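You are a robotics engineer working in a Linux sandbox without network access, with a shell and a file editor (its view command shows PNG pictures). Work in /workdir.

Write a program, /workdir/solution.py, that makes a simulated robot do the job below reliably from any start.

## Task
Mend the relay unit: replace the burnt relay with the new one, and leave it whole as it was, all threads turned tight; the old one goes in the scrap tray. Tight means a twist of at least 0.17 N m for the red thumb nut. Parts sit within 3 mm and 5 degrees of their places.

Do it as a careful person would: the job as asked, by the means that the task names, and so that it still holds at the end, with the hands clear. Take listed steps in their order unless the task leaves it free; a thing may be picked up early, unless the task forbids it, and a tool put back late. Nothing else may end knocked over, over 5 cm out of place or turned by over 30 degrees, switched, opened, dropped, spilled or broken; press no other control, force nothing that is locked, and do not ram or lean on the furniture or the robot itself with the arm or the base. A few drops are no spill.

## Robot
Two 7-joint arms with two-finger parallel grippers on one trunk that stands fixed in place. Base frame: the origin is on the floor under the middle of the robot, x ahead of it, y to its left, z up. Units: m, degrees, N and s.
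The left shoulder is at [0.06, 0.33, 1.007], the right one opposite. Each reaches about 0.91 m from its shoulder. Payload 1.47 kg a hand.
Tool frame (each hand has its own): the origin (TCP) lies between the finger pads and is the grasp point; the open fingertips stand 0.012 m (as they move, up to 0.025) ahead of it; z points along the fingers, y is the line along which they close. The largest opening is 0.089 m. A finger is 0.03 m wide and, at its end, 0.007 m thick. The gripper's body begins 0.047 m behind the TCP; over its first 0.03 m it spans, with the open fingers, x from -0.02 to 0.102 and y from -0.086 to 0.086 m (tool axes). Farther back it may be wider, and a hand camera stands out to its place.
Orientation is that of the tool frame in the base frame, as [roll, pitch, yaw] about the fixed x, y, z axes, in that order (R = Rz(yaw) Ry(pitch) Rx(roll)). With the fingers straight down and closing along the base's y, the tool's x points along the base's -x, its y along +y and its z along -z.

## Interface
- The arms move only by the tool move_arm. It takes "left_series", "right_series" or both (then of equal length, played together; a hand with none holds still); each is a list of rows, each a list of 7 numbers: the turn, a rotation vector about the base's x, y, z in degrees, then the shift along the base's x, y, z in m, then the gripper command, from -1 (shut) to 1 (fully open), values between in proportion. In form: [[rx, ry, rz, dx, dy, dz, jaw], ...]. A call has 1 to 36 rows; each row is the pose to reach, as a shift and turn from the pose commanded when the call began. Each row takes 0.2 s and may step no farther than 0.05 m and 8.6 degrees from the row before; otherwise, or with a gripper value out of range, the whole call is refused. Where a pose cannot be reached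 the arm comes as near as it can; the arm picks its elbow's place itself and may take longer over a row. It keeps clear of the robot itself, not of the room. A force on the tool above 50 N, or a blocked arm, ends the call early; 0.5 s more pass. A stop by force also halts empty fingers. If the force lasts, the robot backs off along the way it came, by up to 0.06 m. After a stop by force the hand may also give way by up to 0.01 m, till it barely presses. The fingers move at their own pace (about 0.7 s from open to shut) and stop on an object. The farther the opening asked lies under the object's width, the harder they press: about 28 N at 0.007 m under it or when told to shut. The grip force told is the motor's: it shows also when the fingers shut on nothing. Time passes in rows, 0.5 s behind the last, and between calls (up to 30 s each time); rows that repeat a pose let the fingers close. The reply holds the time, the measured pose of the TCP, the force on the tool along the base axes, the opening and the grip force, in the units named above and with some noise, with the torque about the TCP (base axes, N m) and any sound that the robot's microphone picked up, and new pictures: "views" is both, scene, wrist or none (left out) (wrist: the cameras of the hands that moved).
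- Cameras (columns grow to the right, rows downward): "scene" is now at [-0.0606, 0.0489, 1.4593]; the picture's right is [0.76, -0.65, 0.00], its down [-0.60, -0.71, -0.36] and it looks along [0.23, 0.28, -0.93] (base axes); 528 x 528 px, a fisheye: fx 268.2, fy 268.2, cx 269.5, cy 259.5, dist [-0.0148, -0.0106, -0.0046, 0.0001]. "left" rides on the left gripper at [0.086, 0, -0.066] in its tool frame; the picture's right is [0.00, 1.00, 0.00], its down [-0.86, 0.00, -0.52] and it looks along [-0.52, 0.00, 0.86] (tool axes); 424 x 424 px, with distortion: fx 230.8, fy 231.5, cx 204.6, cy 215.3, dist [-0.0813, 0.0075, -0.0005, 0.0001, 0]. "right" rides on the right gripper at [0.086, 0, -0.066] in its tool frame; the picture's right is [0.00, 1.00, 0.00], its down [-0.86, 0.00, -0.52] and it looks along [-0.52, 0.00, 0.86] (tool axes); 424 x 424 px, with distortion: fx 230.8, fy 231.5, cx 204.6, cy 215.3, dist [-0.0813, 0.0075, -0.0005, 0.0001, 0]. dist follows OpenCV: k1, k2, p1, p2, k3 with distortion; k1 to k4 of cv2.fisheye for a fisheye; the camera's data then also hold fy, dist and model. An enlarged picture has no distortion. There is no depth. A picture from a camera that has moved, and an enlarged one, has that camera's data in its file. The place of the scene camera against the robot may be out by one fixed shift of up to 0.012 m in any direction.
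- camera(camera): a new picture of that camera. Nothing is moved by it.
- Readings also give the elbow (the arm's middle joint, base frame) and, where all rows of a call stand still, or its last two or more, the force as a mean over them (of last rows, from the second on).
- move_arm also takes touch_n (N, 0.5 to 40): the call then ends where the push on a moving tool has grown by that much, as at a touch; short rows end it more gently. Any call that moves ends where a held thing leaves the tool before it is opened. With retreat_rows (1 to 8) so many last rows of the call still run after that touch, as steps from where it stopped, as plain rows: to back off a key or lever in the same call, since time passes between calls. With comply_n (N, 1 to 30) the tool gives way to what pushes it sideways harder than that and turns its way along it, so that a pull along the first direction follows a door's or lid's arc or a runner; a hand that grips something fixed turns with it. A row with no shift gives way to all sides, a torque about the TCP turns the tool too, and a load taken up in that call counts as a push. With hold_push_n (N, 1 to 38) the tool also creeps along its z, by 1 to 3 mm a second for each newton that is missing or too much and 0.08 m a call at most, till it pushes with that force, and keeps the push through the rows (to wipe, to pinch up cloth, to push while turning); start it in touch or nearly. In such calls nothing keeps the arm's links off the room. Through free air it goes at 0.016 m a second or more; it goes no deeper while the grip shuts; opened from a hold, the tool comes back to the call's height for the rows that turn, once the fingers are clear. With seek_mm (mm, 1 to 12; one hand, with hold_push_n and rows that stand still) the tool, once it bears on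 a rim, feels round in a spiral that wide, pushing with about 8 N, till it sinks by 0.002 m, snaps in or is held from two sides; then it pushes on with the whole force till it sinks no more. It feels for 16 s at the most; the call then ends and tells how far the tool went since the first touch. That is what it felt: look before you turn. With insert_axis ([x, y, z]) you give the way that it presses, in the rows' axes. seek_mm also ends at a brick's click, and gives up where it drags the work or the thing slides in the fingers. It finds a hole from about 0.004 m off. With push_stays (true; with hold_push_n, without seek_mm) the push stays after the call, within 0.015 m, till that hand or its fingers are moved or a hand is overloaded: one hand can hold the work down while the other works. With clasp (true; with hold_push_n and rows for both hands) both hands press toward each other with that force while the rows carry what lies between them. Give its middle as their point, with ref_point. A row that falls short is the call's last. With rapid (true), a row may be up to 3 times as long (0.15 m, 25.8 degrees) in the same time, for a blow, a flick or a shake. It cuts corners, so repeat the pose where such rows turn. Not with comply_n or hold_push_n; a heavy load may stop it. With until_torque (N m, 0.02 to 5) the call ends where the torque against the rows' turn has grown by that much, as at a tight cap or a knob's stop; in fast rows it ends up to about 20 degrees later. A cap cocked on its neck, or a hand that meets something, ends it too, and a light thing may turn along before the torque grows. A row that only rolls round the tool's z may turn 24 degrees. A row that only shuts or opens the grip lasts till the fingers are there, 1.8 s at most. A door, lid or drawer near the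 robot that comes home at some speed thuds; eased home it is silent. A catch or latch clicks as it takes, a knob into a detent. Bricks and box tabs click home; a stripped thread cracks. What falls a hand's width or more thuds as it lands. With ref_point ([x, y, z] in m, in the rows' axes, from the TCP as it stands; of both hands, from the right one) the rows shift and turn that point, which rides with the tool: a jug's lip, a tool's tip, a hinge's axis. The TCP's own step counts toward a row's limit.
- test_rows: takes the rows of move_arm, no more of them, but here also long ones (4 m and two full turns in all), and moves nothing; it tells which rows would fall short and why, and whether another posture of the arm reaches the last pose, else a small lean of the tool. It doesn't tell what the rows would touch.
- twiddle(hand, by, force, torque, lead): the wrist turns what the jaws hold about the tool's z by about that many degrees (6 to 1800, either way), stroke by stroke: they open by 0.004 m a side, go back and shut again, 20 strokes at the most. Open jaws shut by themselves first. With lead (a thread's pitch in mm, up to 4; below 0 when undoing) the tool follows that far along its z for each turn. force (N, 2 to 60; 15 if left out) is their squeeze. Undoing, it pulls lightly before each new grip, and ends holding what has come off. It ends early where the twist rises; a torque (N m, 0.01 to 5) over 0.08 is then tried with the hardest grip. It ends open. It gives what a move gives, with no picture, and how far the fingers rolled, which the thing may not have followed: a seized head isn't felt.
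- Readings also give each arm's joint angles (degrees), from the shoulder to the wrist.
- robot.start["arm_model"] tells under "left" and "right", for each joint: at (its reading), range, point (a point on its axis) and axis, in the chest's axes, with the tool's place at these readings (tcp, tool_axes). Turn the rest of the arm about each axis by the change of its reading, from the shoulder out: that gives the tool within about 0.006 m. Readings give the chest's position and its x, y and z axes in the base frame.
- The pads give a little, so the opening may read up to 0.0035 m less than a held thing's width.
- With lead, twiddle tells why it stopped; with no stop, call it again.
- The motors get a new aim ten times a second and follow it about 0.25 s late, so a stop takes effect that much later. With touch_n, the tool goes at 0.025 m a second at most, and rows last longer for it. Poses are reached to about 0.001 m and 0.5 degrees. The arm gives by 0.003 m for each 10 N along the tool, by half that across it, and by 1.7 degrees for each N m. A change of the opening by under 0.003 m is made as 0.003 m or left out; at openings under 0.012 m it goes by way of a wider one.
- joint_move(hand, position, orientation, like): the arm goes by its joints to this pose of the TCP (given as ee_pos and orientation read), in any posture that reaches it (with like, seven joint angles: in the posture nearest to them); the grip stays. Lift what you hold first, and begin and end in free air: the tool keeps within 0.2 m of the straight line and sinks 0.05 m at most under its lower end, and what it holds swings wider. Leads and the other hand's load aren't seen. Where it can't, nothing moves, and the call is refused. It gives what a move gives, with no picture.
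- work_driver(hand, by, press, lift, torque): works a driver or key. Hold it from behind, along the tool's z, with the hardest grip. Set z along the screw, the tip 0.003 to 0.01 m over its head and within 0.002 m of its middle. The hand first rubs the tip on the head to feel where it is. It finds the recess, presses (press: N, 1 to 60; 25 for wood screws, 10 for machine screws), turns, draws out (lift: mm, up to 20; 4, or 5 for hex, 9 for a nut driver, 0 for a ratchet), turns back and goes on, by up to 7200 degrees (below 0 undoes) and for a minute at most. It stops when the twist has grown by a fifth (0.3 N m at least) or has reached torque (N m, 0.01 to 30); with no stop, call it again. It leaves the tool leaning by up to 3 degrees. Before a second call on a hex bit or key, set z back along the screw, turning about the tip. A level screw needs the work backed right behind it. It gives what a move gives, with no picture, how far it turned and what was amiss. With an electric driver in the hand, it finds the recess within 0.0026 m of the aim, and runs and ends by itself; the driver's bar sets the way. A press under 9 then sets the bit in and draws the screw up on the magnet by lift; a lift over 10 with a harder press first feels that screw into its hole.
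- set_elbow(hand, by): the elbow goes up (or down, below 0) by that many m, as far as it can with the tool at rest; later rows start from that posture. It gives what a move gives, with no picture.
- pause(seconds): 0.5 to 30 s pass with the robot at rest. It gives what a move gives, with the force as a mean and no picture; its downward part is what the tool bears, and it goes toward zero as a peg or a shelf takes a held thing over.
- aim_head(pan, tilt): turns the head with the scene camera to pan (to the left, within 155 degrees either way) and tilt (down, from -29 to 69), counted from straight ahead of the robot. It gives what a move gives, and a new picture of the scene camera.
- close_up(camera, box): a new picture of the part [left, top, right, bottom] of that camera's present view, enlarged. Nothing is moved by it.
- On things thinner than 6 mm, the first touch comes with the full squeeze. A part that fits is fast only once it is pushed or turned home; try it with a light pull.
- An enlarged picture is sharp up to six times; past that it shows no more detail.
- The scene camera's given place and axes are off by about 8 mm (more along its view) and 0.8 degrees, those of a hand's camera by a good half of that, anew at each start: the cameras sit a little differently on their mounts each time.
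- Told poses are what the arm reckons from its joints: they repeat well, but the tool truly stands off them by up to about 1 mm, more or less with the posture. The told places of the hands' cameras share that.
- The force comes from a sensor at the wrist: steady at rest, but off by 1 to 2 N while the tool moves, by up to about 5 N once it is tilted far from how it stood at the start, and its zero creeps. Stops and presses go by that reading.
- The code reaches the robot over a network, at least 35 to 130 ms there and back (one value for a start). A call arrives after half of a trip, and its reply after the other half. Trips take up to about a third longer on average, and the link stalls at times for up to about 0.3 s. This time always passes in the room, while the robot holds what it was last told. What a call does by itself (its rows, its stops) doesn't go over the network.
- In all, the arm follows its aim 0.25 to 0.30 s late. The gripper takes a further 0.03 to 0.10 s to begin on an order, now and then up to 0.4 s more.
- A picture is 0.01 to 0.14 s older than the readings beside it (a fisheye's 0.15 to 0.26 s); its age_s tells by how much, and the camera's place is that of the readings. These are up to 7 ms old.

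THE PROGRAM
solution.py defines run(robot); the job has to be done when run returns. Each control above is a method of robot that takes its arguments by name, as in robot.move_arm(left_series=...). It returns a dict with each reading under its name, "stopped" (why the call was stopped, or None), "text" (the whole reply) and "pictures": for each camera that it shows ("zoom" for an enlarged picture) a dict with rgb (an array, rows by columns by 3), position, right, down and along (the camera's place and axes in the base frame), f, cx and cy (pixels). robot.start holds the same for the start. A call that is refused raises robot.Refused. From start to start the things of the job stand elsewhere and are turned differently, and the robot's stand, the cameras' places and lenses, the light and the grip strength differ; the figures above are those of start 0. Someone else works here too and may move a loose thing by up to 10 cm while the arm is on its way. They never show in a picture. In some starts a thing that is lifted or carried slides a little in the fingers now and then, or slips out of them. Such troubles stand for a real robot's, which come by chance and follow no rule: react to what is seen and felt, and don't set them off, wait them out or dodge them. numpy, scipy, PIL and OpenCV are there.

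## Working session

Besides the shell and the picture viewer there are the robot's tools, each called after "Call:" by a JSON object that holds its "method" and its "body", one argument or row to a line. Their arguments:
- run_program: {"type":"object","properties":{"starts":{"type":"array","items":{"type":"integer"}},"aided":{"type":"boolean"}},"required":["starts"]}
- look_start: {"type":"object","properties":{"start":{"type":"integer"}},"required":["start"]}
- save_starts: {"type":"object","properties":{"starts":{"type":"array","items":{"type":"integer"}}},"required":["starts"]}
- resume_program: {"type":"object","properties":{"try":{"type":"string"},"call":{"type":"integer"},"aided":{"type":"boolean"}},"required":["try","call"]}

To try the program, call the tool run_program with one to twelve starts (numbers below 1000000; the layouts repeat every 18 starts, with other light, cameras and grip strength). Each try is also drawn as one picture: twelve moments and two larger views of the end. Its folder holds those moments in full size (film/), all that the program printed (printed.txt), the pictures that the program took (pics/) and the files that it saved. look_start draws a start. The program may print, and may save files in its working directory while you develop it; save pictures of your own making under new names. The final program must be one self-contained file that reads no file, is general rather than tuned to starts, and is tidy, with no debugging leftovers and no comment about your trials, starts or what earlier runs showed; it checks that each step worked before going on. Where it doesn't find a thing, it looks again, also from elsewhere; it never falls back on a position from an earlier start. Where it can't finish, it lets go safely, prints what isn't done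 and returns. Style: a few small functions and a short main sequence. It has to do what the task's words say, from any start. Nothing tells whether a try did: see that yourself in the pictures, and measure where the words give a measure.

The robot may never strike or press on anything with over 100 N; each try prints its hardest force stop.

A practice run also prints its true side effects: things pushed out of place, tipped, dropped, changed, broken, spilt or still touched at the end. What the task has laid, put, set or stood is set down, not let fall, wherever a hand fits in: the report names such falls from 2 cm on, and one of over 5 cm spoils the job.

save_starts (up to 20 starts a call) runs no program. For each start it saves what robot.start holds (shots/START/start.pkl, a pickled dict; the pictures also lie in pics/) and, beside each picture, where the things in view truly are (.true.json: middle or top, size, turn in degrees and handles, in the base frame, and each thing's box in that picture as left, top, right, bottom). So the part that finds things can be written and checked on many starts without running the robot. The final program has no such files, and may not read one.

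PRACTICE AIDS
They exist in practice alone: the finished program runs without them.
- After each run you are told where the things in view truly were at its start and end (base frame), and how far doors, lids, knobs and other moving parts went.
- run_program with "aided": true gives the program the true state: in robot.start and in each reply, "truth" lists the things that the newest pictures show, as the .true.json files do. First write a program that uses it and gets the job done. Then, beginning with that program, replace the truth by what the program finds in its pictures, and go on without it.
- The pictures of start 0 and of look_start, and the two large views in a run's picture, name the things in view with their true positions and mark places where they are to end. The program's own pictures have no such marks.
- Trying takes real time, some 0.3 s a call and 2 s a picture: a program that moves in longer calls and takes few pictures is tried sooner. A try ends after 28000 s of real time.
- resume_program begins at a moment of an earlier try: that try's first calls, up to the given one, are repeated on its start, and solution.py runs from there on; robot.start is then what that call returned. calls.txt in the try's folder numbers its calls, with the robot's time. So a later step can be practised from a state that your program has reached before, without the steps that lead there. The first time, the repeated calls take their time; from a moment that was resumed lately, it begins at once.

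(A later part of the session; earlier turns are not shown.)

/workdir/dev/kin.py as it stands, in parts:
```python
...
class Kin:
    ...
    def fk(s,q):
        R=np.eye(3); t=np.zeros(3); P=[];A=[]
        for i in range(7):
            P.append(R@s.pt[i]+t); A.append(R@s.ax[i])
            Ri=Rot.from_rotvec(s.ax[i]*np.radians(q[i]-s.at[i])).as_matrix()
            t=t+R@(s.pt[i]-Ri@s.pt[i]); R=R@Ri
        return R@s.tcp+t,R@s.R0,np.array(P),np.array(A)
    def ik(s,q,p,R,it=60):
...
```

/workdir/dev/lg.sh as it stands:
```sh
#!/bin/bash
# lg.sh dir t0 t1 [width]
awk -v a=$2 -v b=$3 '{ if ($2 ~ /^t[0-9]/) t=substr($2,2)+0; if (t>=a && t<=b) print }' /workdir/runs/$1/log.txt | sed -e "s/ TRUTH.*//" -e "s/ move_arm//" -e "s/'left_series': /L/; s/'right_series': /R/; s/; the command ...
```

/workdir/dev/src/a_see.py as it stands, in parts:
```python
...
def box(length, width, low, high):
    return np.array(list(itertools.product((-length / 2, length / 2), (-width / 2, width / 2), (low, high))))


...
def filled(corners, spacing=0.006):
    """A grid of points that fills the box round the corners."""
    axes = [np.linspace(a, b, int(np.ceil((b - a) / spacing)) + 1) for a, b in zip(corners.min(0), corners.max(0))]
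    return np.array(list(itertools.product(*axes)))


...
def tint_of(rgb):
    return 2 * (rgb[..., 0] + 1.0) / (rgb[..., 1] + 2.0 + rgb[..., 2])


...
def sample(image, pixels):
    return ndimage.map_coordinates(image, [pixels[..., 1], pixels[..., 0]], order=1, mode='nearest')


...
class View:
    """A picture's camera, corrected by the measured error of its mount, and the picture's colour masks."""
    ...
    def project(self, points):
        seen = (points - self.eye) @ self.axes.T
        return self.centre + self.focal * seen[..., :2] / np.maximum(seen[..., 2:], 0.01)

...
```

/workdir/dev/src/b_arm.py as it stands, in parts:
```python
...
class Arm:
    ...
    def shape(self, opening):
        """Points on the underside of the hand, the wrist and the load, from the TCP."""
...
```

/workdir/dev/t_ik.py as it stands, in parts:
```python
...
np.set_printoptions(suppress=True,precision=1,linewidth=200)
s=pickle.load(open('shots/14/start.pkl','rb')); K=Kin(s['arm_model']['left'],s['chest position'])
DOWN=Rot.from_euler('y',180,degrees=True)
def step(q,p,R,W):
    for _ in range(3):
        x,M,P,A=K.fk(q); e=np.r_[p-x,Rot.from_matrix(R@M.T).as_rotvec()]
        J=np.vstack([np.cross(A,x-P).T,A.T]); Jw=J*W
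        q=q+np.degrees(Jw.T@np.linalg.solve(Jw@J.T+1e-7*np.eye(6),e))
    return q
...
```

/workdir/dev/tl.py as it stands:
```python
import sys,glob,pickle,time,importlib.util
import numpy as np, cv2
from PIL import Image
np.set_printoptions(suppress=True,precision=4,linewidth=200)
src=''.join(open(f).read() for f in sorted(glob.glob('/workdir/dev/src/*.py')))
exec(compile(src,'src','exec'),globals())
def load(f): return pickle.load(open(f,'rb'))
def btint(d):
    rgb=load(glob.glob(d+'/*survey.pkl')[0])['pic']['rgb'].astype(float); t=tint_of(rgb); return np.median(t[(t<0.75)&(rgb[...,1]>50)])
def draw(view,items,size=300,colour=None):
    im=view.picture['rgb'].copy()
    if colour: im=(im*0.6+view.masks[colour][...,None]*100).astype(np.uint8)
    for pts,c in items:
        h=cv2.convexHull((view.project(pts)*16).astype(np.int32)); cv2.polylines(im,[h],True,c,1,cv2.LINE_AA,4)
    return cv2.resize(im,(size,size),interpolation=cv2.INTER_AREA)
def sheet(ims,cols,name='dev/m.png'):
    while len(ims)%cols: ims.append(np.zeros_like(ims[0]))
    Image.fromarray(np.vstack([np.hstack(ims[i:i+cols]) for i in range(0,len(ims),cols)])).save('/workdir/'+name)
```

View /workdir/dev/m.png

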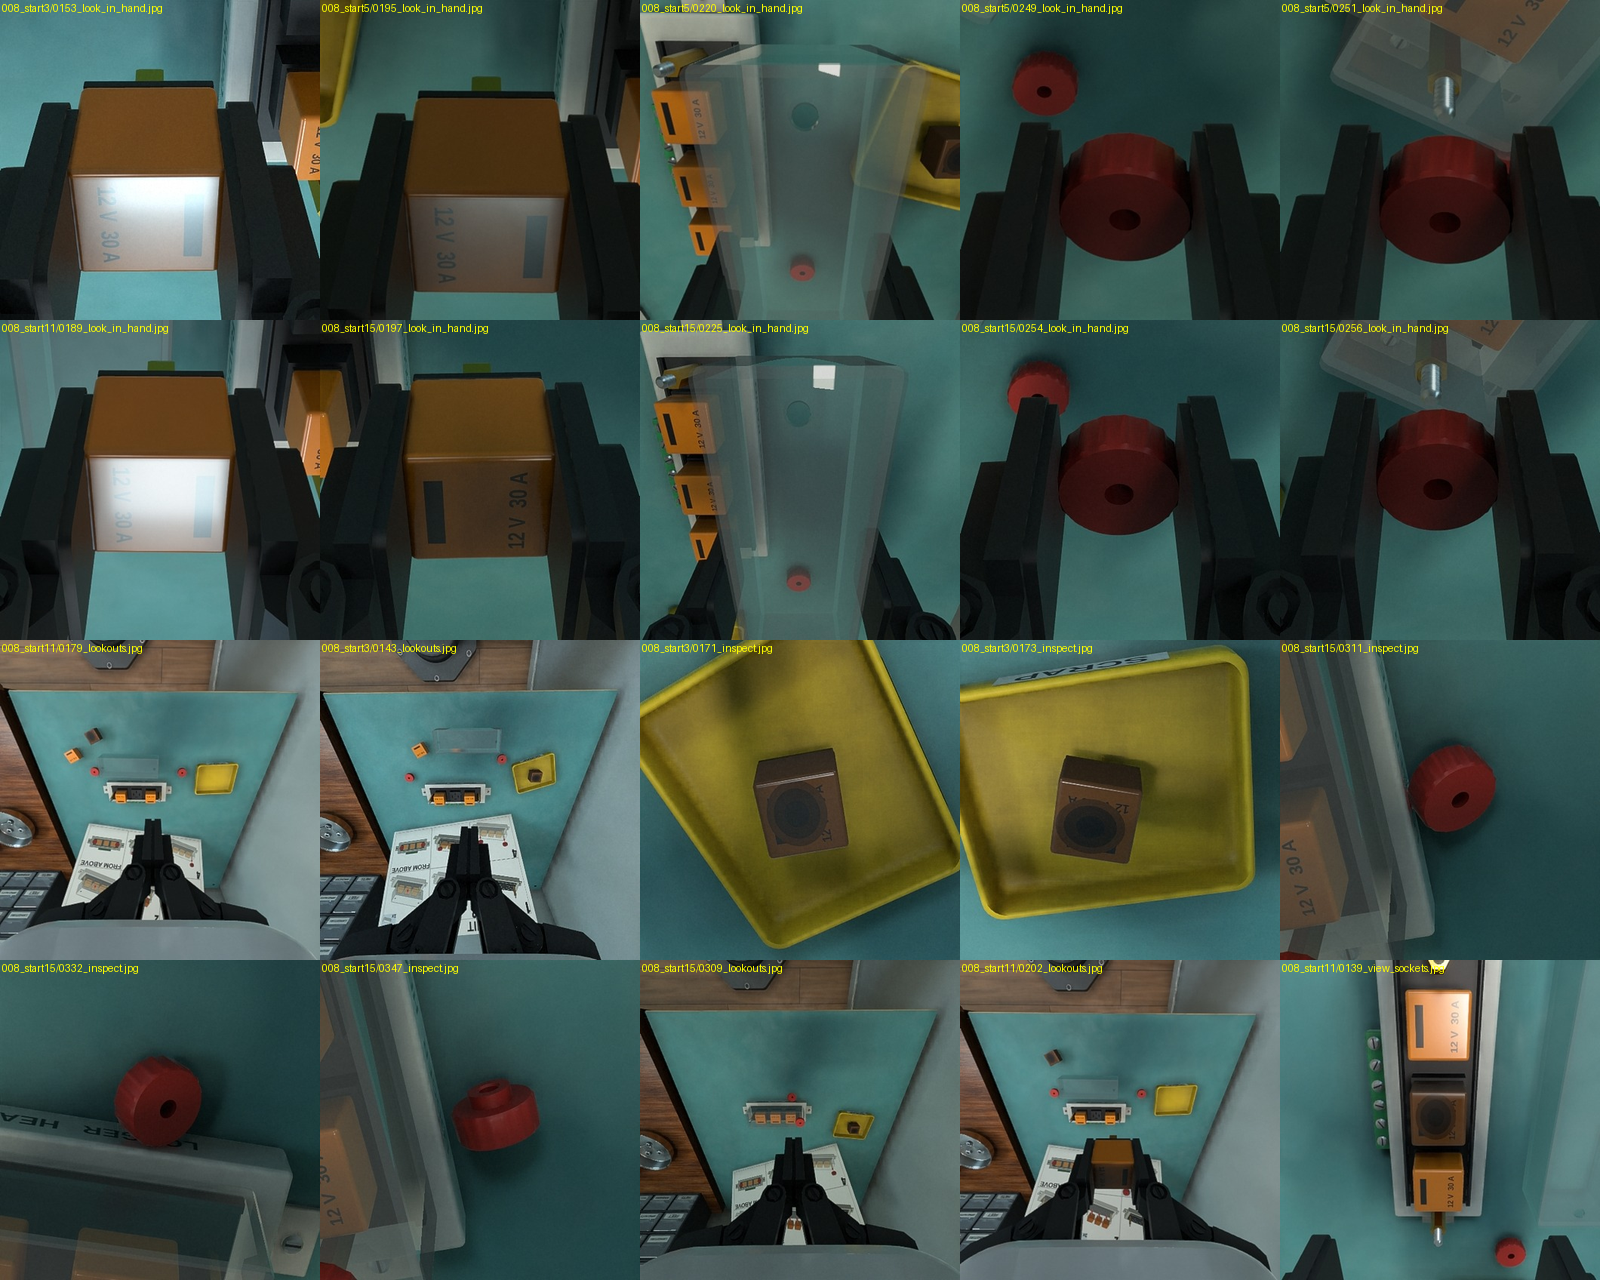

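```bash
cd /workdir && dev/lg.sh 008_start15 665 735 170 | grep -v "look<\|settle<\|<rest\|lookouts\|release\|travel<" | sed -e 's/gap.*||//' | head -48; cat > dev/t_col.py <<'E'
from tl import *
import collections
S=collections.defaultdict(list)
for f in sorted(glob.glob('runs/008_*/0*.pkl')):
    D=load(f); a=D['arms']['left']
    if np.linalg.norm(D['pic']['position']-a['pos'])>0.12 or not a['mount'].any(): continue
    v=View(D['pic'],a['mount']); rgb=cv2.GaussianBlur(D['pic']['rgb'].astype(np.float32),(0,0),0.9)
    for t in D['truth']:
        n=t['name']
        if n not in('relay','burnt relay','clear relay cover') or 'centre' not in t or t['centre'][2]>0.77 or t['centre'][2]<0.7: continue
        if 'hand' in f or 'pick' in f: continue
        c=np.array(t['centre']); pts=c+filled(box(.016,.016,-0.004,0.008),0.003) if n!='clear relay cover' else c+filled(box(.03,.12,0,0),0.006)
        px=v.project(pts); 
        if px.min()<0 or px.max()>rgb.shape[0]-1: continue
        col=np.stack([sample(rgb[...,k],px) for k in range(3)],-1); hsv=cv2.cvtColor(col[None].astype(np.float32),cv2.COLOR_RGB2HSV)[0]
        if n=='clear relay cover':
            T=tint_of(rgb); ring=np.concatenate([sample(T,v.project(c+filled(box(.01,.12,-.023,-.023),0.006)+s*0.06*X)) for s in (-1,)])
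            S[n].append((f[9:],np.percentile(tint_of(col)-a['tint'],[10,50,90]).round(2),np.percentile(ring-a['tint'],[10,50,90]).round(2)))
        else: S[n].append((f[9:],*[np.percentile(x,[15,50,85]).round(2) for x in (hsv[:,0].round(),hsv[:,1],hsv[:,2].round(),(col[:,0]-col[:,2]).round())]))
for n,l in S.items():
    print(n)
    for x in l[::max(1,len(l)//14)]: print('  ',*x)
E
python3 dev/t_col.py
```

```text
222 t665.1 jaws<grip<pick<bring<put_cover_on {L1} [0.4589, 0.1994, 0.7884] [90.0, 0.1, -0.1] gap 0.0518 F[0.1, 0.1, 0.0] Tz 0.0
223 t666.5 go<feel<pick<bring<put_cover_on {L3, touch_n: 8} [0.4587, 0.1996, 0.7964] [90.0, 0.1, -0.2] gap 0.0518 F[0.0, 0.1, -0.4] Tz -0.01
      # fit cover -> (P([0.5896, 0.1994, 0.8506],[90.0, 0.0, -0.0]),0.1690)
      # fit hole in the cover -> (P([0.5888, 0.1981, 0.8506],[90.0, 0.0, -0.0]),0.2473)
      # fit hole in the cover -> (P([0.5889, 0.1981, 0.8506],[90.0, 0.0, -0.0]),0.2473)
      # fit hole in the cover -> (P([0.5888, 0.1981, 0.8506],[90.0, 0.0, -0.0]),0.2473)
      # fit hole in the cover -> (P([0.5929, 0.2078, 0.8506],[90.0, 0.0, -0.0]),0.0252)
      # fit hole in the cover -> (P([0.5929, 0.2078, 0.8506],[90.0, 0.0, -0.0]),0.0252)
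      # bring cover -> [0.6494, 0.1993, 0.8075]
230 t676.6 go<feel<seat<put_cover_on {L15, touch_n: 3} [0.6493, 0.1997, 0.8223] [90.0, -0.4, 0.0] gap 0.0518 F[0.3, 0.1, -0.9] Tz 0.0
234 t683.2 go<feel<seat<put_cover_on {L19, touch_n: 2.5} [0.6498, 0.1989, 0.8088] [90.0, 0.1, 0.3]  stopped in row 18: the force on
      # seat  -> True
238 t688.4 go<feel<cover_top<put_cover_on {L6, touch_n: 2.5} [0.6496, 0.1986, 0.8444] [89.8, 0.0, -0.1] gap 0.0 F[0.3, -0.1, 0.0] Tz 0.0
239 t692.2 go<feel<cover_top<put_cover_on {L25, touch_n: 2} [0.65, 0.1985, 0.832] [89.8, 0.0, -0.1]  stopped in row 16: the force on th
240 t693.1 go<cover_top<put_cover_on {L1} [0.6499, 0.1985, 0.8522] [89.8, 0.0, -0.2] gap 0.0 F[0.3, 0.5, 0.3] Tz 0.0
      # cover_top  -> 0.0001
      # fit nut -> (P([0.6495, 0.2654, 0.8174],[0.0, 0.0, 0.0]),0.0000)
      # nut_rise  -> None
      # resting_pose nut -> (P([0.589, 0.0678, 0.7474],[109.0, 0.0, 0.0]),0.8749)
      # find nut -> P([0.589, 0.0678, 0.7474],[109.0, 0.0, 0.0])
      # plan_grasp nut -> G(left,[0.0, 0.0, 21.5],[79.0, 0.0, -0.0],0.042)
      # fit nut -> (P([0.5884, 0.0669, 0.7474],[120.0, 0.0, 0.0]),0.8714)
249 t704.8 go<pick<bring<put_nut_on {L1} [0.5881, 0.0665, 0.804] [78.8, 0.3, 0.0] gap 0.0421 F[0.1, 0.3, 0.0] Tz 0.0
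250 t707.2 go<pick<bring<put_nut_on {L9, touch_n: 4} [0.589, 0.0675, 0.7682] [78.3, -0.2, 0.2] gap 0.0421 F[0.3, 0.2, 0.3] Tz 0.0
251 t708.2 jaws<grip<pick<bring<put_nut_on {L1} [0.5888, 0.0674, 0.7681] [78.4, -0.2, 0.0] gap 0.0245 F[0.0, 0.4, 0.1] Tz 0.0
252 t709.4 go<feel<pick<bring<put_nut_on {L3, touch_n: 8} [0.5887, 0.0676, 0.7765] [78.3, -0.2, 0.0] gap 0.0245 F[0.4, 0.3, 0.1] Tz -0.01
      # fit nut -> (P([0.5886, 0.2653, 0.8512],[150.0, 0.0, -0.0]),0.8557)
      # fit nut -> (P([0.6487, 0.2645, 0.838],[150.0, 0.0, -0.0]),0.8628)
      # bring nut -> [0.6496, 0.2651, 0.8402]
260 t718.2 go<feel<seat<put_nut_on {L2, touch_n: 3} [0.6488, 0.2654, 0.8509] [120.2, -0.1, 0.0] gap 0.0245 F[0.0, 0.3, 0.1] Tz 0.0
264 t723.7 go<feel<seat<put_nut_on {L15, touch_n: 2.5} [0.6504, 0.2656, 0.8397] [120.2, -0.1, -0.1]  stopped in row 12: the force on
      # seat  -> True
265 t727.3 go<put_nut_on {L15, hold_push_n: 4} [0.6488, 0.2662, 0.8388] [15.0, 0.1, 0.4] gap 0.0241 F[-1.5, 2.3, 4.7] Tz 0.01
      # fit nut -> (P([0.6495, 0.2654, 0.8191],[0.0, 0.0, 0.0]),0.8811)
      # nut_rise  -> 0.0047
270 t734.4 go<twiddle<put_nut_on {L7, touch_n: 4} [0.6493, 0.2653, 0.8396] [74.9, 0.1, 0.0] gap 0.0382 F[0.4, 0.1, 0.2] Tz 0.0
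relay
   start11/0025_lookouts.pkl [29.  29.  39.4] [0.64 0.7  0.75] [ 59.6 124.  210.4] [ 38.6  83.  157.4]
   start11/0057_inspect.pkl [31. 32. 33.] [0.65 0.82 0.83] [119.8 172.  174. ] [ 75.8 141.  143. ]
   start11/0161_lookouts.pkl [28. 29. 29.] [0.64 0.69 0.72] [151. 216. 236.] [101.8 146.  163.4]
   start15/0042_lookouts.pkl [29. 30. 43.] [0.62 0.66 0.71] [ 75.6 134.  172. ] [ 49.6  88.  117. ]
   start15/0063_lookouts.pkl [28. 29. 30.] [0.65 0.7  0.75] [122. 150. 161.] [ 76.6 104.  118. ]
   start15/0164_inspect.pkl [31.  32.  35.4] [0.58 0.77 0.79] [ 67.6 111.  120. ] [45.2 86.  95. ]
   start3/0024_lookouts.pkl [28. 28. 37.] [0.56 0.61 0.64] [113.2 187.  196. ] [ 69. 111. 121.]
   start3/0076_lookouts.pkl [30. 31. 31.] [0.67 0.73 0.77] [149.6 202.  219. ] [ 98.6 147.  168. ]
   start5/0025_lookouts.pkl [30.  30.  35.4] [0.66 0.75 0.8 ] [ 75.6 158.  193. ] [ 47.6 116.  152. ]
   start5/0053_inspect.pkl [31. 32. 32.] [0.83 0.83 0.84] [115. 117. 118.] [96. 97. 99.]
   start5/0085_lookouts.pkl [29. 30. 31.] [0.67 0.72 0.78] [ 97. 171. 191.] [ 76.6 116.  135. ]
   start5/0187_inspect.pkl [32. 33. 35.] [0.71 0.85 0.86] [ 81.6 120.  123. ] [ 58. 102. 105.]
   start8/0038_lookouts.pkl [31. 31. 32.] [0.72 0.77 0.8 ] [134. 175. 185.] [ 95. 131. 148.]
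   start9/0026_inspect.pkl [ 31.   32.  172.4] [0.25 0.8  0.82] [ 39. 158. 165.] [ -6. 128. 132.]
   start9/0059_lookouts.pkl [28.  29.  42.4] [0.61 0.65 0.69] [105.6 178.  219. ] [ 68.6 111.  148. ]
clear relay cover
   start11/0141_lookouts.pkl [0.11 0.12 0.13] [-0.01  0.01  0.02]
   start11/0179_lookouts.pkl [0.1  0.12 0.12] [-0.    0.01  0.03]
   start11/0221_lookouts.pkl [0.1  0.11 0.12] [-0.01  0.    0.03]
   start11/0259_lookouts.pkl [0.1  0.11 0.12] [-0.    0.01  0.03]
   start11/0278_lookouts.pkl [0.1  0.12 0.13] [-0.01  0.01  0.03]
   start11/0293_lookouts.pkl [0.1  0.11 0.13] [-0.01  0.01  0.03]
   start11/0297_lookouts.pkl [0.1  0.11 0.12] [-0.    0.01  0.03]
   start15/0162_lookouts.pkl [0.13 0.15 0.31] [0.06 0.68 0.79]
   start15/0187_lookouts.pkl [0.14 0.15 0.31] [0.11 0.73 0.78]
   start15/0215_inspect.pkl [0.13 0.15 0.16] [-0.09  0.37  0.9 ]
   start3/0123_lookouts.pkl [0.11 0.13 0.14] [-0.03 -0.01  0.02]
   start3/0169_lookouts.pkl [0.12 0.13 0.14] [-0.02 -0.    0.03]
   start3/0203_lookouts.pkl [0.12 0.13 0.14] [-0.02  0.    0.03]
   start3/0224_lookouts.pkl [0.12 0.13 0.14] [-0.02  0.    0.03]
   start3/0228_lookouts.pkl [0.08 0.11 0.12] [0.   0.03 0.11]
   start3/0233_lookouts.pkl [0.11 0.13 0.14] [-0.02 -0.    0.03]
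   start3/0237_lookouts.pkl [0.09 0.11 0.12] [0.   0.02 0.1 ]
   start3/0242_lookouts.pkl [0.12 0.13 0.14] [-0.01  0.01  0.03]
   start3/0246_lookouts.pkl [0.08 0.11 0.12] [0.   0.03 0.1 ]
   start5/0185_lookouts.pkl [0.12 0.14 0.17] [-0.08 -0.03 -0.  ]
   start5/0212_inspect.pkl [0.14 0.16 0.19] [-0.06 -0.01  0.06]
burnt relay
   start11/0161_lookouts.pkl [26. 27. 31.] [0.26 0.44 0.49] [46. 68. 83.] [12. 29. 39.]
   start11/0179_lookouts.pkl [24. 25. 35.] [0.05 0.3  0.38] [ 58.  76. 101.] [ 3. 23. 37.]
   start11/0206_inspect.pkl [ 29.  37. 165.] [0.12 0.26 0.47] [21. 32. 57.] [-2. 10. 25.]
   start11/0225_inspect.pkl [27. 28. 29.] [0.4  0.41 0.42] [58. 59. 60.] [24. 24. 25.]
   start11/0244_inspect.pkl [27.  28.  32.4] [0.31 0.4  0.41] [45.6 64.  66. ] [14. 26. 27.]
   start11/0263_inspect.pkl [27.  28.  46.4] [0.27 0.42 0.43] [36. 59. 60.] [ 6. 25. 25.]
   start11/0280_lookouts.pkl [23. 25. 28.] [0.08 0.15 0.24] [ 75.6  85.  105. ] [ 6.6 12.  25. ]
   start11/0297_lookouts.pkl [23. 25. 28.] [0.08 0.15 0.24] [ 79.   89.  110.4] [ 7. 13. 27.]
   start15/0187_lookouts.pkl [28. 29. 31.] [0.48 0.51 0.61] [38.6 53.  67. ] [22. 29. 34.]
   start15/0293_lookouts.pkl [28. 29. 31.] [0.44 0.5  0.57] [40.  55.  67.4] [19.6 29.  34. ]
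   start15/0345_lookouts.pkl [28. 29. 32.] [0.43 0.5  0.57] [40.6 57.  69.4] [18. 30. 35.]
   start3/0169_lookouts.pkl [27. 28. 44.] [0.12 0.37 0.44] [41. 65. 86.] [ 5. 24. 37.]
   start3/0187_lookouts.pkl [25.  27.  91.8] [0.08 0.29 0.34] [ 62.  78. 100.] [-0. 21. 32.]
   start3/0203_lookouts.pkl [25. 27. 64.] [0.09 0.31 0.36] [58. 74. 97.] [ 1.6 22.  32. ]
   start3/0222_lookouts.pkl [ 32. 179. 197.] [0.05 0.14 0.32] [ 45.6 141.  172. ] [-26.  -4.  15.]
   start3/0233_lookouts.pkl [ 32. 164. 197.] [0.05 0.14 0.36] [ 37. 122. 149.] [-22.  -2.  13.]
   start5/0185_lookouts.pkl [34. 39. 45.] [0.12 0.16 0.2 ] [ 87.  102.  121.4] [11. 16. 24.]
```

```bash
cd /workdir && cat > dev/t_elbow.py <<'E'
from t_ik import *
from scipy.optimize import minimize_scalar
np.set_printoptions(suppress=True,precision=3,linewidth=200)
sh=np.array([0.06,0.33,1.007]); rng=np.random.default_rng(0)
def Rm(a): return (Rot.from_euler('ZYX',a,degrees=True)*DOWN).as_matrix()
def nearest(like,p,R):
    q,e=K.ik(like,p,R,200)
    for _ in range(25):
        x,M,P,A=K.fk(q); J=np.vstack([np.cross(A,x-P).T,A.T]); n=np.linalg.svd(J)[2][-1]
        q=step(q+0.7*n*(n@(np.array(like)-q)),p,R,np.ones(7))
    return q
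def swing(p,yaw,k,b0):
    b=np.degrees(np.arctan2(*(p-sh)[1::-1])); roll=yaw-b; i=b0+k*roll
    return nearest([i-b,10,-i,110,0,60,roll-180],p,Rm([yaw,0,0]))
def sim2(q,a,way):
    tr=[]
    for w in way:
        w=np.array(w,float); n=int(max(np.abs(w-a)[:3].max()/0.01,np.abs(w-a)[3:].max()/4))+2
        for t in np.linspace(0,1,n)[1:]:
            c=a+(w-a)*t; q=step(q,c[:3],Rm(c[3:]),np.ones(7)); tr.append(np.r_[q,K.fk(q)[2][3]])
        a=w
    return np.array(tr)
for k,b0 in ((0,0),(0.15,0),(0.1,10)):
    rng=np.random.default_rng(0); out=[]
    for n in range(120):
        U=np.array([rng.choice([.55,.6,.65,.7]),rng.choice([.1,.15,.2]),.74])
        P=U+[rng.uniform(-.21,.1),rng.uniform(-.22,.3),0]
        if np.hypot(*(P-sh)[:2])>0.68: continue
        b=np.degrees(np.arctan2(*(P-sh)[1::-1])); mode=n%3
        S=U+[-.13,-.17,0]+[rng.uniform(-.05,.03),rng.uniform(0,.25),0]*np.array(rng.random()<.4); bs=np.degrees(np.arctan2(*(S-sh)[1::-1]))
        if mode==0: y0=rng.uniform(65,165); t0=-25; end=[*S[:2],.79,115,65,0]
        elif mode==1: y0=b+rng.uniform(15,345); t0=0; end=[*S[:2],.79,rng.choice([115,295]),0,0]
        else: y0=b+rng.uniform(15,345); t0=0; end=[*U[:2],.85,rng.choice([90,270]),0,0]
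        q=swing(P+[0,0,.13],90,k,b0)
        tr=sim2(q,np.r_[P+[0,0,.13],90,0,0],[[*P[:2],.84,y0,t0,0],[*P[:2],.77,y0,t0,0],[*P[:2],.80,y0,t0,0],end,[*end[:2],end[2]-.02,*end[3:]],[*end[:2],.87,end[3],0,0]])
        lim=np.min(np.minimum(tr[:,:7]-K.rng[:,0],K.rng[:,1]-tr[:,:7]),axis=0)
        out.append((tr[:,8].max()-U[1],tr[:,8].max(),tr[:,8].min(),lim.min(),lim.argmin()+1,mode,*(P-U)[:2],*U[:2],y0,end[3]))
    out=np.array(out); print(k,b0,len(out),'max y',out[:,1].max(),'min y',out[:,2].min()); print(out[np.argsort(-out[:,0])[:3]]); print(out[np.argsort(out[:,3])[:6]])
E
cd dev && sed -i "s#'shots/14#'/workdir/shots/14#" t_ik.py && time python3 t_elbow.py
```

```text
0 0 106 max y 0.6176641390385905 min y 0.06192931490479392
[[     0.501      0.601      0.066 -11802.17       4.         0.        -0.03      -0.065      0.7        0.1      101.511    115.   ]
 [     0.468      0.618      0.17     -34.788      4.         0.         0.053     -0.144      0.55       0.15     147.271    115.   ]
 [     0.409      0.609      0.177     26.364      4.         0.        -0.131     -0.182      0.65       0.2      162.553    115.   ]]
[[     0.32       0.47       0.062 -12857.66       3.         0.        -0.126     -0.199      0.7        0.15     125.664    115.   ]
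 [     0.501      0.601      0.066 -11802.17       4.         0.        -0.03      -0.065      0.7        0.1      101.511    115.   ]
 [     0.103      0.303      0.178    -79.528      4.         0.        -0.056     -0.135      0.7        0.2      111.036    115.   ]
 [     0.468      0.618      0.17     -34.788      4.         0.         0.053     -0.144      0.55       0.15     147.271    115.   ]
 [     0.231      0.381      0.195    -15.426      7.         0.         0.014      0.132      0.6        0.15      76.528    115.   ]
 [     0.258      0.358      0.153    -13.088      7.         0.        -0.126      0.13       0.6        0.1       81.999    115.   ]]
0.15 0 106 max y 0.6113686947419286 min y 0.05814870097194502
[[     0.461      0.611      0.16   -3612.043      7.         0.         0.053     -0.144      0.55       0.15     147.271    115.   ]
 [     0.447      0.547      0.114  -2296.715      3.         0.        -0.03      -0.065      0.7        0.1      101.511    115.   ]
 [     0.344      0.494      0.062 -25134.532      4.         0.        -0.126     -0.199      0.7        0.15     125.664    115.   ]]
[[     0.344      0.494      0.062 -25134.532      4.         0.        -0.126     -0.199      0.7        0.15     125.664    115.   ]
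 [     0.461      0.611      0.16   -3612.043      7.         0.         0.053     -0.144      0.55       0.15     147.271    115.   ]
 [     0.447      0.547      0.114  -2296.715      3.         0.        -0.03      -0.065      0.7        0.1      101.511    115.   ]
 [     0.215      0.315      0.162    -61.932      6.         0.        -0.126      0.13       0.6        0.1       81.999    115.   ]
 [     0.228      0.328      0.069    -36.082      7.         0.        -0.201      0.126      0.65       0.1       98.181    115.   ]
 [     0.187      0.387      0.171     -7.079      4.         0.        -0.056     -0.135      0.7        0.2      111.036    115.   ]]
0.1 10 106 max y 0.6182177457029652 min y 0.06073164268953246
[[     0.518      0.618      0.109  -8005.412      1.         0.        -0.03      -0.065      0.7        0.1      101.511    115.   ]
 [     0.427      0.577      0.061 -12209.715      2.         0.        -0.126     -0.199      0.7        0.15     125.664    115.   ]
 [     0.26       0.36       0.171     27.031      4.         1.        -0.156      0.131      0.55       0.1       64.259    115.   ]]
[[     0.427      0.577      0.061 -12209.715      2.         0.        -0.126     -0.199      0.7        0.15     125.664    115.   ]
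 [     0.518      0.618      0.109  -8005.412      1.         0.        -0.03      -0.065      0.7        0.1      101.511    115.   ]
 [     0.186      0.336      0.158   -117.6        4.         0.         0.053     -0.144      0.55       0.15     147.271    115.   ]
 [     0.096      0.296      0.17     -79.6        4.         0.        -0.056     -0.135      0.7        0.2      111.036    115.   ]
 [     0.222      0.322      0.124    -62.117      6.         0.        -0.126      0.13       0.6        0.1       81.999    115.   ]
 [     0.199      0.299      0.175     -2.23       7.         0.        -0.044      0.129      0.55       0.1      106.396    115.   ]]
real	0m23.426s
user	0m23.431s
sys	0m0.080s
```

```bash
cd /workdir && cat dev/src/a_see.py
```

```text
"""Mend the relay unit: nuts off, cover off, swap the relay, cover on, nuts tight.

Places are in metres in the base frame, angles in degrees. A hand's attitude is (yaw, tilt, roll):
at (0, 0, 0) its fingers point down and close along y, and its camera is on the robot's side.
"""
import itertools
from collections import namedtuple

import cv2
import numpy as np
from scipy import ndimage, optimize
from scipy.spatial import ConvexHull
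from scipy.spatial.transform import Rotation

X, Y, Z = np.eye(3)
BENCH = 0.74                # rough height of the bench; the true one is found by touch
STUD_SPACING = 0.134
SOCKET_SPACING = 0.042
NUT_LEVEL = 0.074           # heights over the bench of the parts' middles on the whole unit
COVER_LEVEL = 0.0435
RELAY_LEVEL = 0.0475
THREAD_LENGTH = 0.005
PITCH_MM = 0.8
TIGHT = 0.25                # N m
WIDEST = 0.0889
FINGERTIP = 0.0245          # ahead of the TCP when shut
WORK_YAW = 90               # the fingers close across the unit
NUT_YAW = 75
TIP_YAW = 115               # a thing is stood up by taking it at the first tilt and leaving it at the second
TIP_TILTS = (-25, 65)

Pose = namedtuple('Pose', 'pos rot')
Grasp = namedtuple('Grasp', 'arm offset attitude opening')


class Trouble(Exception):
    """A step went wrong; another try may put it right."""


# ---------------------------------------------------------------- shapes

def turn(yaw, tilt=0, roll=0):
    return Rotation.from_euler('ZYX', [yaw, tilt, roll], degrees=True)


def heading(vector):
    return np.degrees(np.arctan2(vector[1], vector[0]))


def yaw_of(pose):
    axis = pose.rot.apply(Y)
    return heading(axis) - 90 if abs(axis[2]) < 0.7 else heading(pose.rot.apply(X))


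def upright(pose):
    return pose.rot.apply(Z)[2] > 0.9


def apart(a, b):
    return np.linalg.norm((a - b)[:2])


def at_height(point, z):
    return np.array([point[0], point[1], z])


def placed(points, pose):
    return pose.rot.apply(points) + pose.pos


def local(points, pose):
    return pose.rot.inv().apply(points - pose.pos)


def box(length, width, low, high):
    return np.array(list(itertools.product((-length / 2, length / 2), (-width / 2, width / 2), (low, high))))


def cylinder(radius, low, high):
    return np.array([[radius * np.cos(a), radius * np.sin(a), z]
                     for a in np.linspace(0, 2 * np.pi, 20, endpoint=False) for z in (low, high)])


def filled(corners, spacing=0.006):
    """A grid of points that fills the box round the corners."""
    axes = [np.linspace(a, b, int(np.ceil((b - a) / spacing)) + 1) for a, b in zip(corners.min(0), corners.max(0))]
    return np.array(list(itertools.product(*axes)))


class Kind:
    """A kind of thing, in its own frame: z is up when it is fitted, and the fingers close along y.

    corners: its convex coloured part; body: a box round all of it; rests: the ways it can lie, as
    (tilt, roll, height of its middle); grip: how far over its middle the TCP holds it.
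    """

    def __init__(self, name, colour, corners, body=None, rests=(), grip=0, black_base=False):
        self.name, self.colour, self.corners, self.rests, self.grip = name, colour, corners, rests, grip
        self.body = corners if body is None else body
        self.width = np.ptp(self.body[:, 1])
        self.hull = ConvexHull(corners)
        self.coloured = (self.hull.equations[:, 2] > -0.9) | (not black_base)

    def outline(self, view, pose):
        """Pixels of the edges round the coloured faces in view: start, end, and a point on the inner side."""
        shown = (self.hull.equations @ np.append(local(view.eye, pose), 1) > 0) & self.coloured
        face, corner = np.nonzero(shown[:, None] & ~shown[self.hull.neighbors])
        pixels = view.project(placed(self.corners, pose))
        return [pixels[self.hull.simplices[face, (corner + k) % 3]] for k in (1, 2, 0)]


RELAY_BODY = box(0.028, 0.028, -0.0245, 0.0125)
RELAY_RESTS = [(0, 0, 0.0245), (90, 0, 0.014), (180, 0, 0.0125)]
BLADES = filled(box(0.014, 0.014, -0.023, -0.015), 0.003)
KEY_BAR = filled(box(0.01, 0.002, 0.0125, 0.0125), 0.001) - 0.0087 * Y
NEW = Kind('new relay', 'orange', box(0.0274, 0.0274, -0.0112, 0.0124), RELAY_BODY, RELAY_RESTS, 0.0175, True)
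BURNT = Kind('burnt relay', 'sooty', NEW.corners, RELAY_BODY, RELAY_RESTS, 0.0175, True)
NUT = Kind('nut', 'red', cylinder(0.0121, -0.002, 0.007), box(0.024, 0.024, -0.007, 0.007),
           [(0, 0, 0.007), (90, 0, 0.012)], 0.0215)
COVER = Kind('cover', 'clear', box(0.156, 0.052, -0.0235, 0.0235), None, [(0, 0, 0.0235), (0, 90, 0.026)], 0.0245)
HOLE = Kind('hole in the cover', 'bare', cylinder(0.0035, 0.023, 0.0235) - STUD_SPACING / 2 * X)
TRAY = Kind('tray', 'yellow', box(0.107, 0.087, -0.011, 0.011), None, [(0, 0, 0.011)])


# ---------------------------------------------------------------- seeing

def tint_of(rgb):
    return 2 * (rgb[..., 0] + 1.0) / (rgb[..., 1] + 2.0 + rgb[..., 2])


def colour_masks(rgb, bench_tint):
    """Images from 0 to 1. The clear cover shows only by making the teal bench less teal."""
    rgb = cv2.GaussianBlur(rgb.astype(np.float32), (0, 0), 0.9)
    hue, saturation, value = np.moveaxis(cv2.cvtColor(rgb, cv2.COLOR_RGB2HSV), 2, 0)
    hue = (hue + 90) % 360 - 90
    tint = tint_of(rgb) - bench_tint
    masks = {'red': (hue > -25) & (hue < 13) & (saturation > 0.35),
             'orange': (hue > 14) & (hue < 40) & (saturation > 0.3),
             'yellow': (hue > 40) & (hue < 80) & (saturation > 0.35),
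             'sooty': (hue > -30) & (hue < 40) & (saturation < 0.65) & (value < 90),
             'teal': (hue > 140) & (hue < 215) & (tint < 0.09),
             'pale': (tint > 0.2) & (saturation < 0.3) & (value > 75),
             'film': (tint > 0.08) & (tint < 0.24) & (value > 50),
             'clear': np.clip((tint + 0.02) / 0.17, 0, 1),
             'bare': np.clip((0.2 - tint) / 0.25, 0, 1),
             'bright': value / 255}
    return {name: mask.astype(np.float32) for name, mask in masks.items()}


def sample(image, pixels):
    return ndimage.map_coordinates(image, [pixels[..., 1], pixels[..., 0]], order=1, mode='nearest')


def opened(mask, span):
    return cv2.morphologyEx(np.uint8(mask > 0.5), cv2.MORPH_OPEN, np.ones((span, span))) > 0


def paint(image, pixels, value):
    cv2.fillConvexPoly(image, cv2.convexHull(np.int32(np.round(pixels))), float(value))


class View:
    """A picture's camera, corrected by the measured error of its mount, and the picture's colour masks."""

    def __init__(self, picture, mount, masks=None):
        self.picture, self.masks = picture, masks
        told = np.array([picture['right'], picture['down'], picture['along']])
        self.axes = Rotation.from_rotvec(mount[:3]).as_matrix() @ told
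        self.eye = picture['position'] + mount[3:] @ told
        self.focal = picture['f']
        self.centre = np.array([picture['cx'], picture['cy']])

    def project(self, points):
        seen = (points - self.eye) @ self.axes.T
        return self.centre + self.focal * seen[..., :2] / np.maximum(seen[..., 2:], 0.01)

    def onto(self, pixels, z):
        rays = (pixels - self.centre) / self.focal @ self.axes[:2] + self.axes[2]
        return self.eye + rays * (z - self.eye[2]) / np.minimum(rays[..., 2:], -0.01)

    def scale(self, point):
        """Pixels per metre at a point."""
        return self.focal / max((point - self.eye) @ self.axes[2], 0.01)

    def read(self, colour, points):
        return sample(self.masks[colour], self.project(points))


def outline_match(image, outline, reach):
    """How much more the image holds just inside an outline than just outside it, from -1 to 1."""
    start, end, inner = outline
    lengths = np.linalg.norm(end - start, axis=1) + 1e-9
    normals = (end - start)[:, ::-1] * [1, -1] / lengths[:, None]
    inward = reach * normals * np.sign(np.sum(normals * (inner - start), axis=1))[:, None]
    points = start + (end - start) * np.linspace(0.04, 0.96, 12)[:, None, None]
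    inside, outside = sample(image, np.array([points + inward, points - inward]))
    return (inside - outside).mean(axis=0) @ lengths / (lengths.sum() + 1e-9)


def fit(kind, view, pose, shifts, turns=(), reaches=(0.004, 0.002, 0.001)):
    """Shift and turn a pose along the given axes till the thing's outline lies on the picture's."""
    radius = np.linalg.norm(kind.corners, axis=1).max()
    shifts, turns = np.reshape(shifts, (-1, 3)), np.reshape(turns, (-1, 3))

    def moved(step):
        return Pose(pose.pos + step[:len(shifts)] @ shifts,
                    Rotation.from_rotvec(step[len(shifts):] @ turns / radius) * pose.rot)

    for reach in reaches:
        pixels = max(reach * view.scale(pose.pos), 1.5)
        image = cv2.GaussianBlur(view.masks[kind.colour], (0, 0), 0.6 * pixels)
        simplex = reach * np.eye(len(shifts) + len(turns) + 1)[:, 1:]
        best = optimize.minimize(lambda step: -outline_match(image, kind.outline(view, moved(step)), pixels),
                                 simplex[0], method='Nelder-Mead',
                                 options={'initial_simplex': simplex, 'xatol': reach / 30, 'fatol': 1, 'maxfev': 200})
        pose = moved(best.x)
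    return pose, -best.fun


def blobs(kind, view, level, allowed=1):
    """Places at that height where the picture has a patch of the kind's colour and about its size."""
    size = np.sort(np.ptp(kind.body, axis=0))
    span = int(np.clip(0.25 * size[0] * view.scale(view.onto(view.centre, level)), 2, 15))
    mask = opened(view.masks['film' if kind is COVER else kind.colour] * allowed, span)
    _, _, stats, middles = cv2.connectedComponentsWithStats(np.uint8(mask))
    points = view.onto(middles[1:], level)
    shares = [area / (size[1] * size[2] * view.scale(p) ** 2) for area, p in zip(stats[1:, cv2.CC_STAT_AREA], points)]
    return [points[i] for i in np.argsort(np.abs(np.log(shares))) if 0.2 < shares[i] < 3]


def centred(kind, view, point, pose):
    """The pose, shifted at its height so that its outline lies round the point in the picture."""
    start, end, _ = kind.outline(view, pose)
    if len(start) == 0:
        return pose
    middle = np.average((start + end) / 2, axis=0, weights=np.linalg.norm(end - start, axis=1))
    return Pose(view.onto(view.project(pose.pos) + view.project(point) - middle, pose.pos[2]), pose.rot)


def resting_pose(kind, view, point, floor):
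    """The way and the place in which a thing near the point lies on the floor, and how well that fits."""
    reach = 0.008 if kind in (COVER, TRAY) else 0.004
    pixels = reach * view.scale(point)
    image = cv2.GaussianBlur(view.masks[kind.colour], (0, 0), 0.6 * pixels)
    results = []
    for tilt, roll, height in kind.rests:
        pos = view.onto(view.project(point), floor + height)
        for side in (0, 90, 180, 270) if tilt == 90 else (0, 90):
            guesses = [centred(kind, view, point, Pose(pos, turn(side + yaw, tilt, roll))) for yaw in range(0, 90, 10)]
            guess = max(guesses, key=lambda guess: outline_match(image, kind.outline(view, guess), pixels))
            pose, score = fit(kind, view, guess, [X, Y], [Z], (reach, 0.002, 0.001))
            results.append((score + blade_bonus(kind, view, pose), score, pose))
    _, score, pose = max(results, key=lambda result: result[0])
    return (keyed(view, pose) if kind is NEW and upright(pose) else pose), score


def blade_bonus(kind, view, pose):
    """A relay's body looks alike from several sides; its brass blades tell how it lies."""
    if kind not in (NEW, BURNT):
        return 0
    blades = placed(BLADES, pose)
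    return 0.5 * view.read('yellow', blades).mean() - 0.25 * view.read('teal', blades).mean()


def keyed(view, pose):
    """An upright relay's pose, turned by the dark bar on its top that shows which way it plugs in."""
    poses = [Pose(pose.pos, turn(yaw) * pose.rot) for yaw in (0, 90, 180, 270)]
    return min(poses, key=lambda turned: view.read('bright', placed(KEY_BAR, turned)).mean())
```

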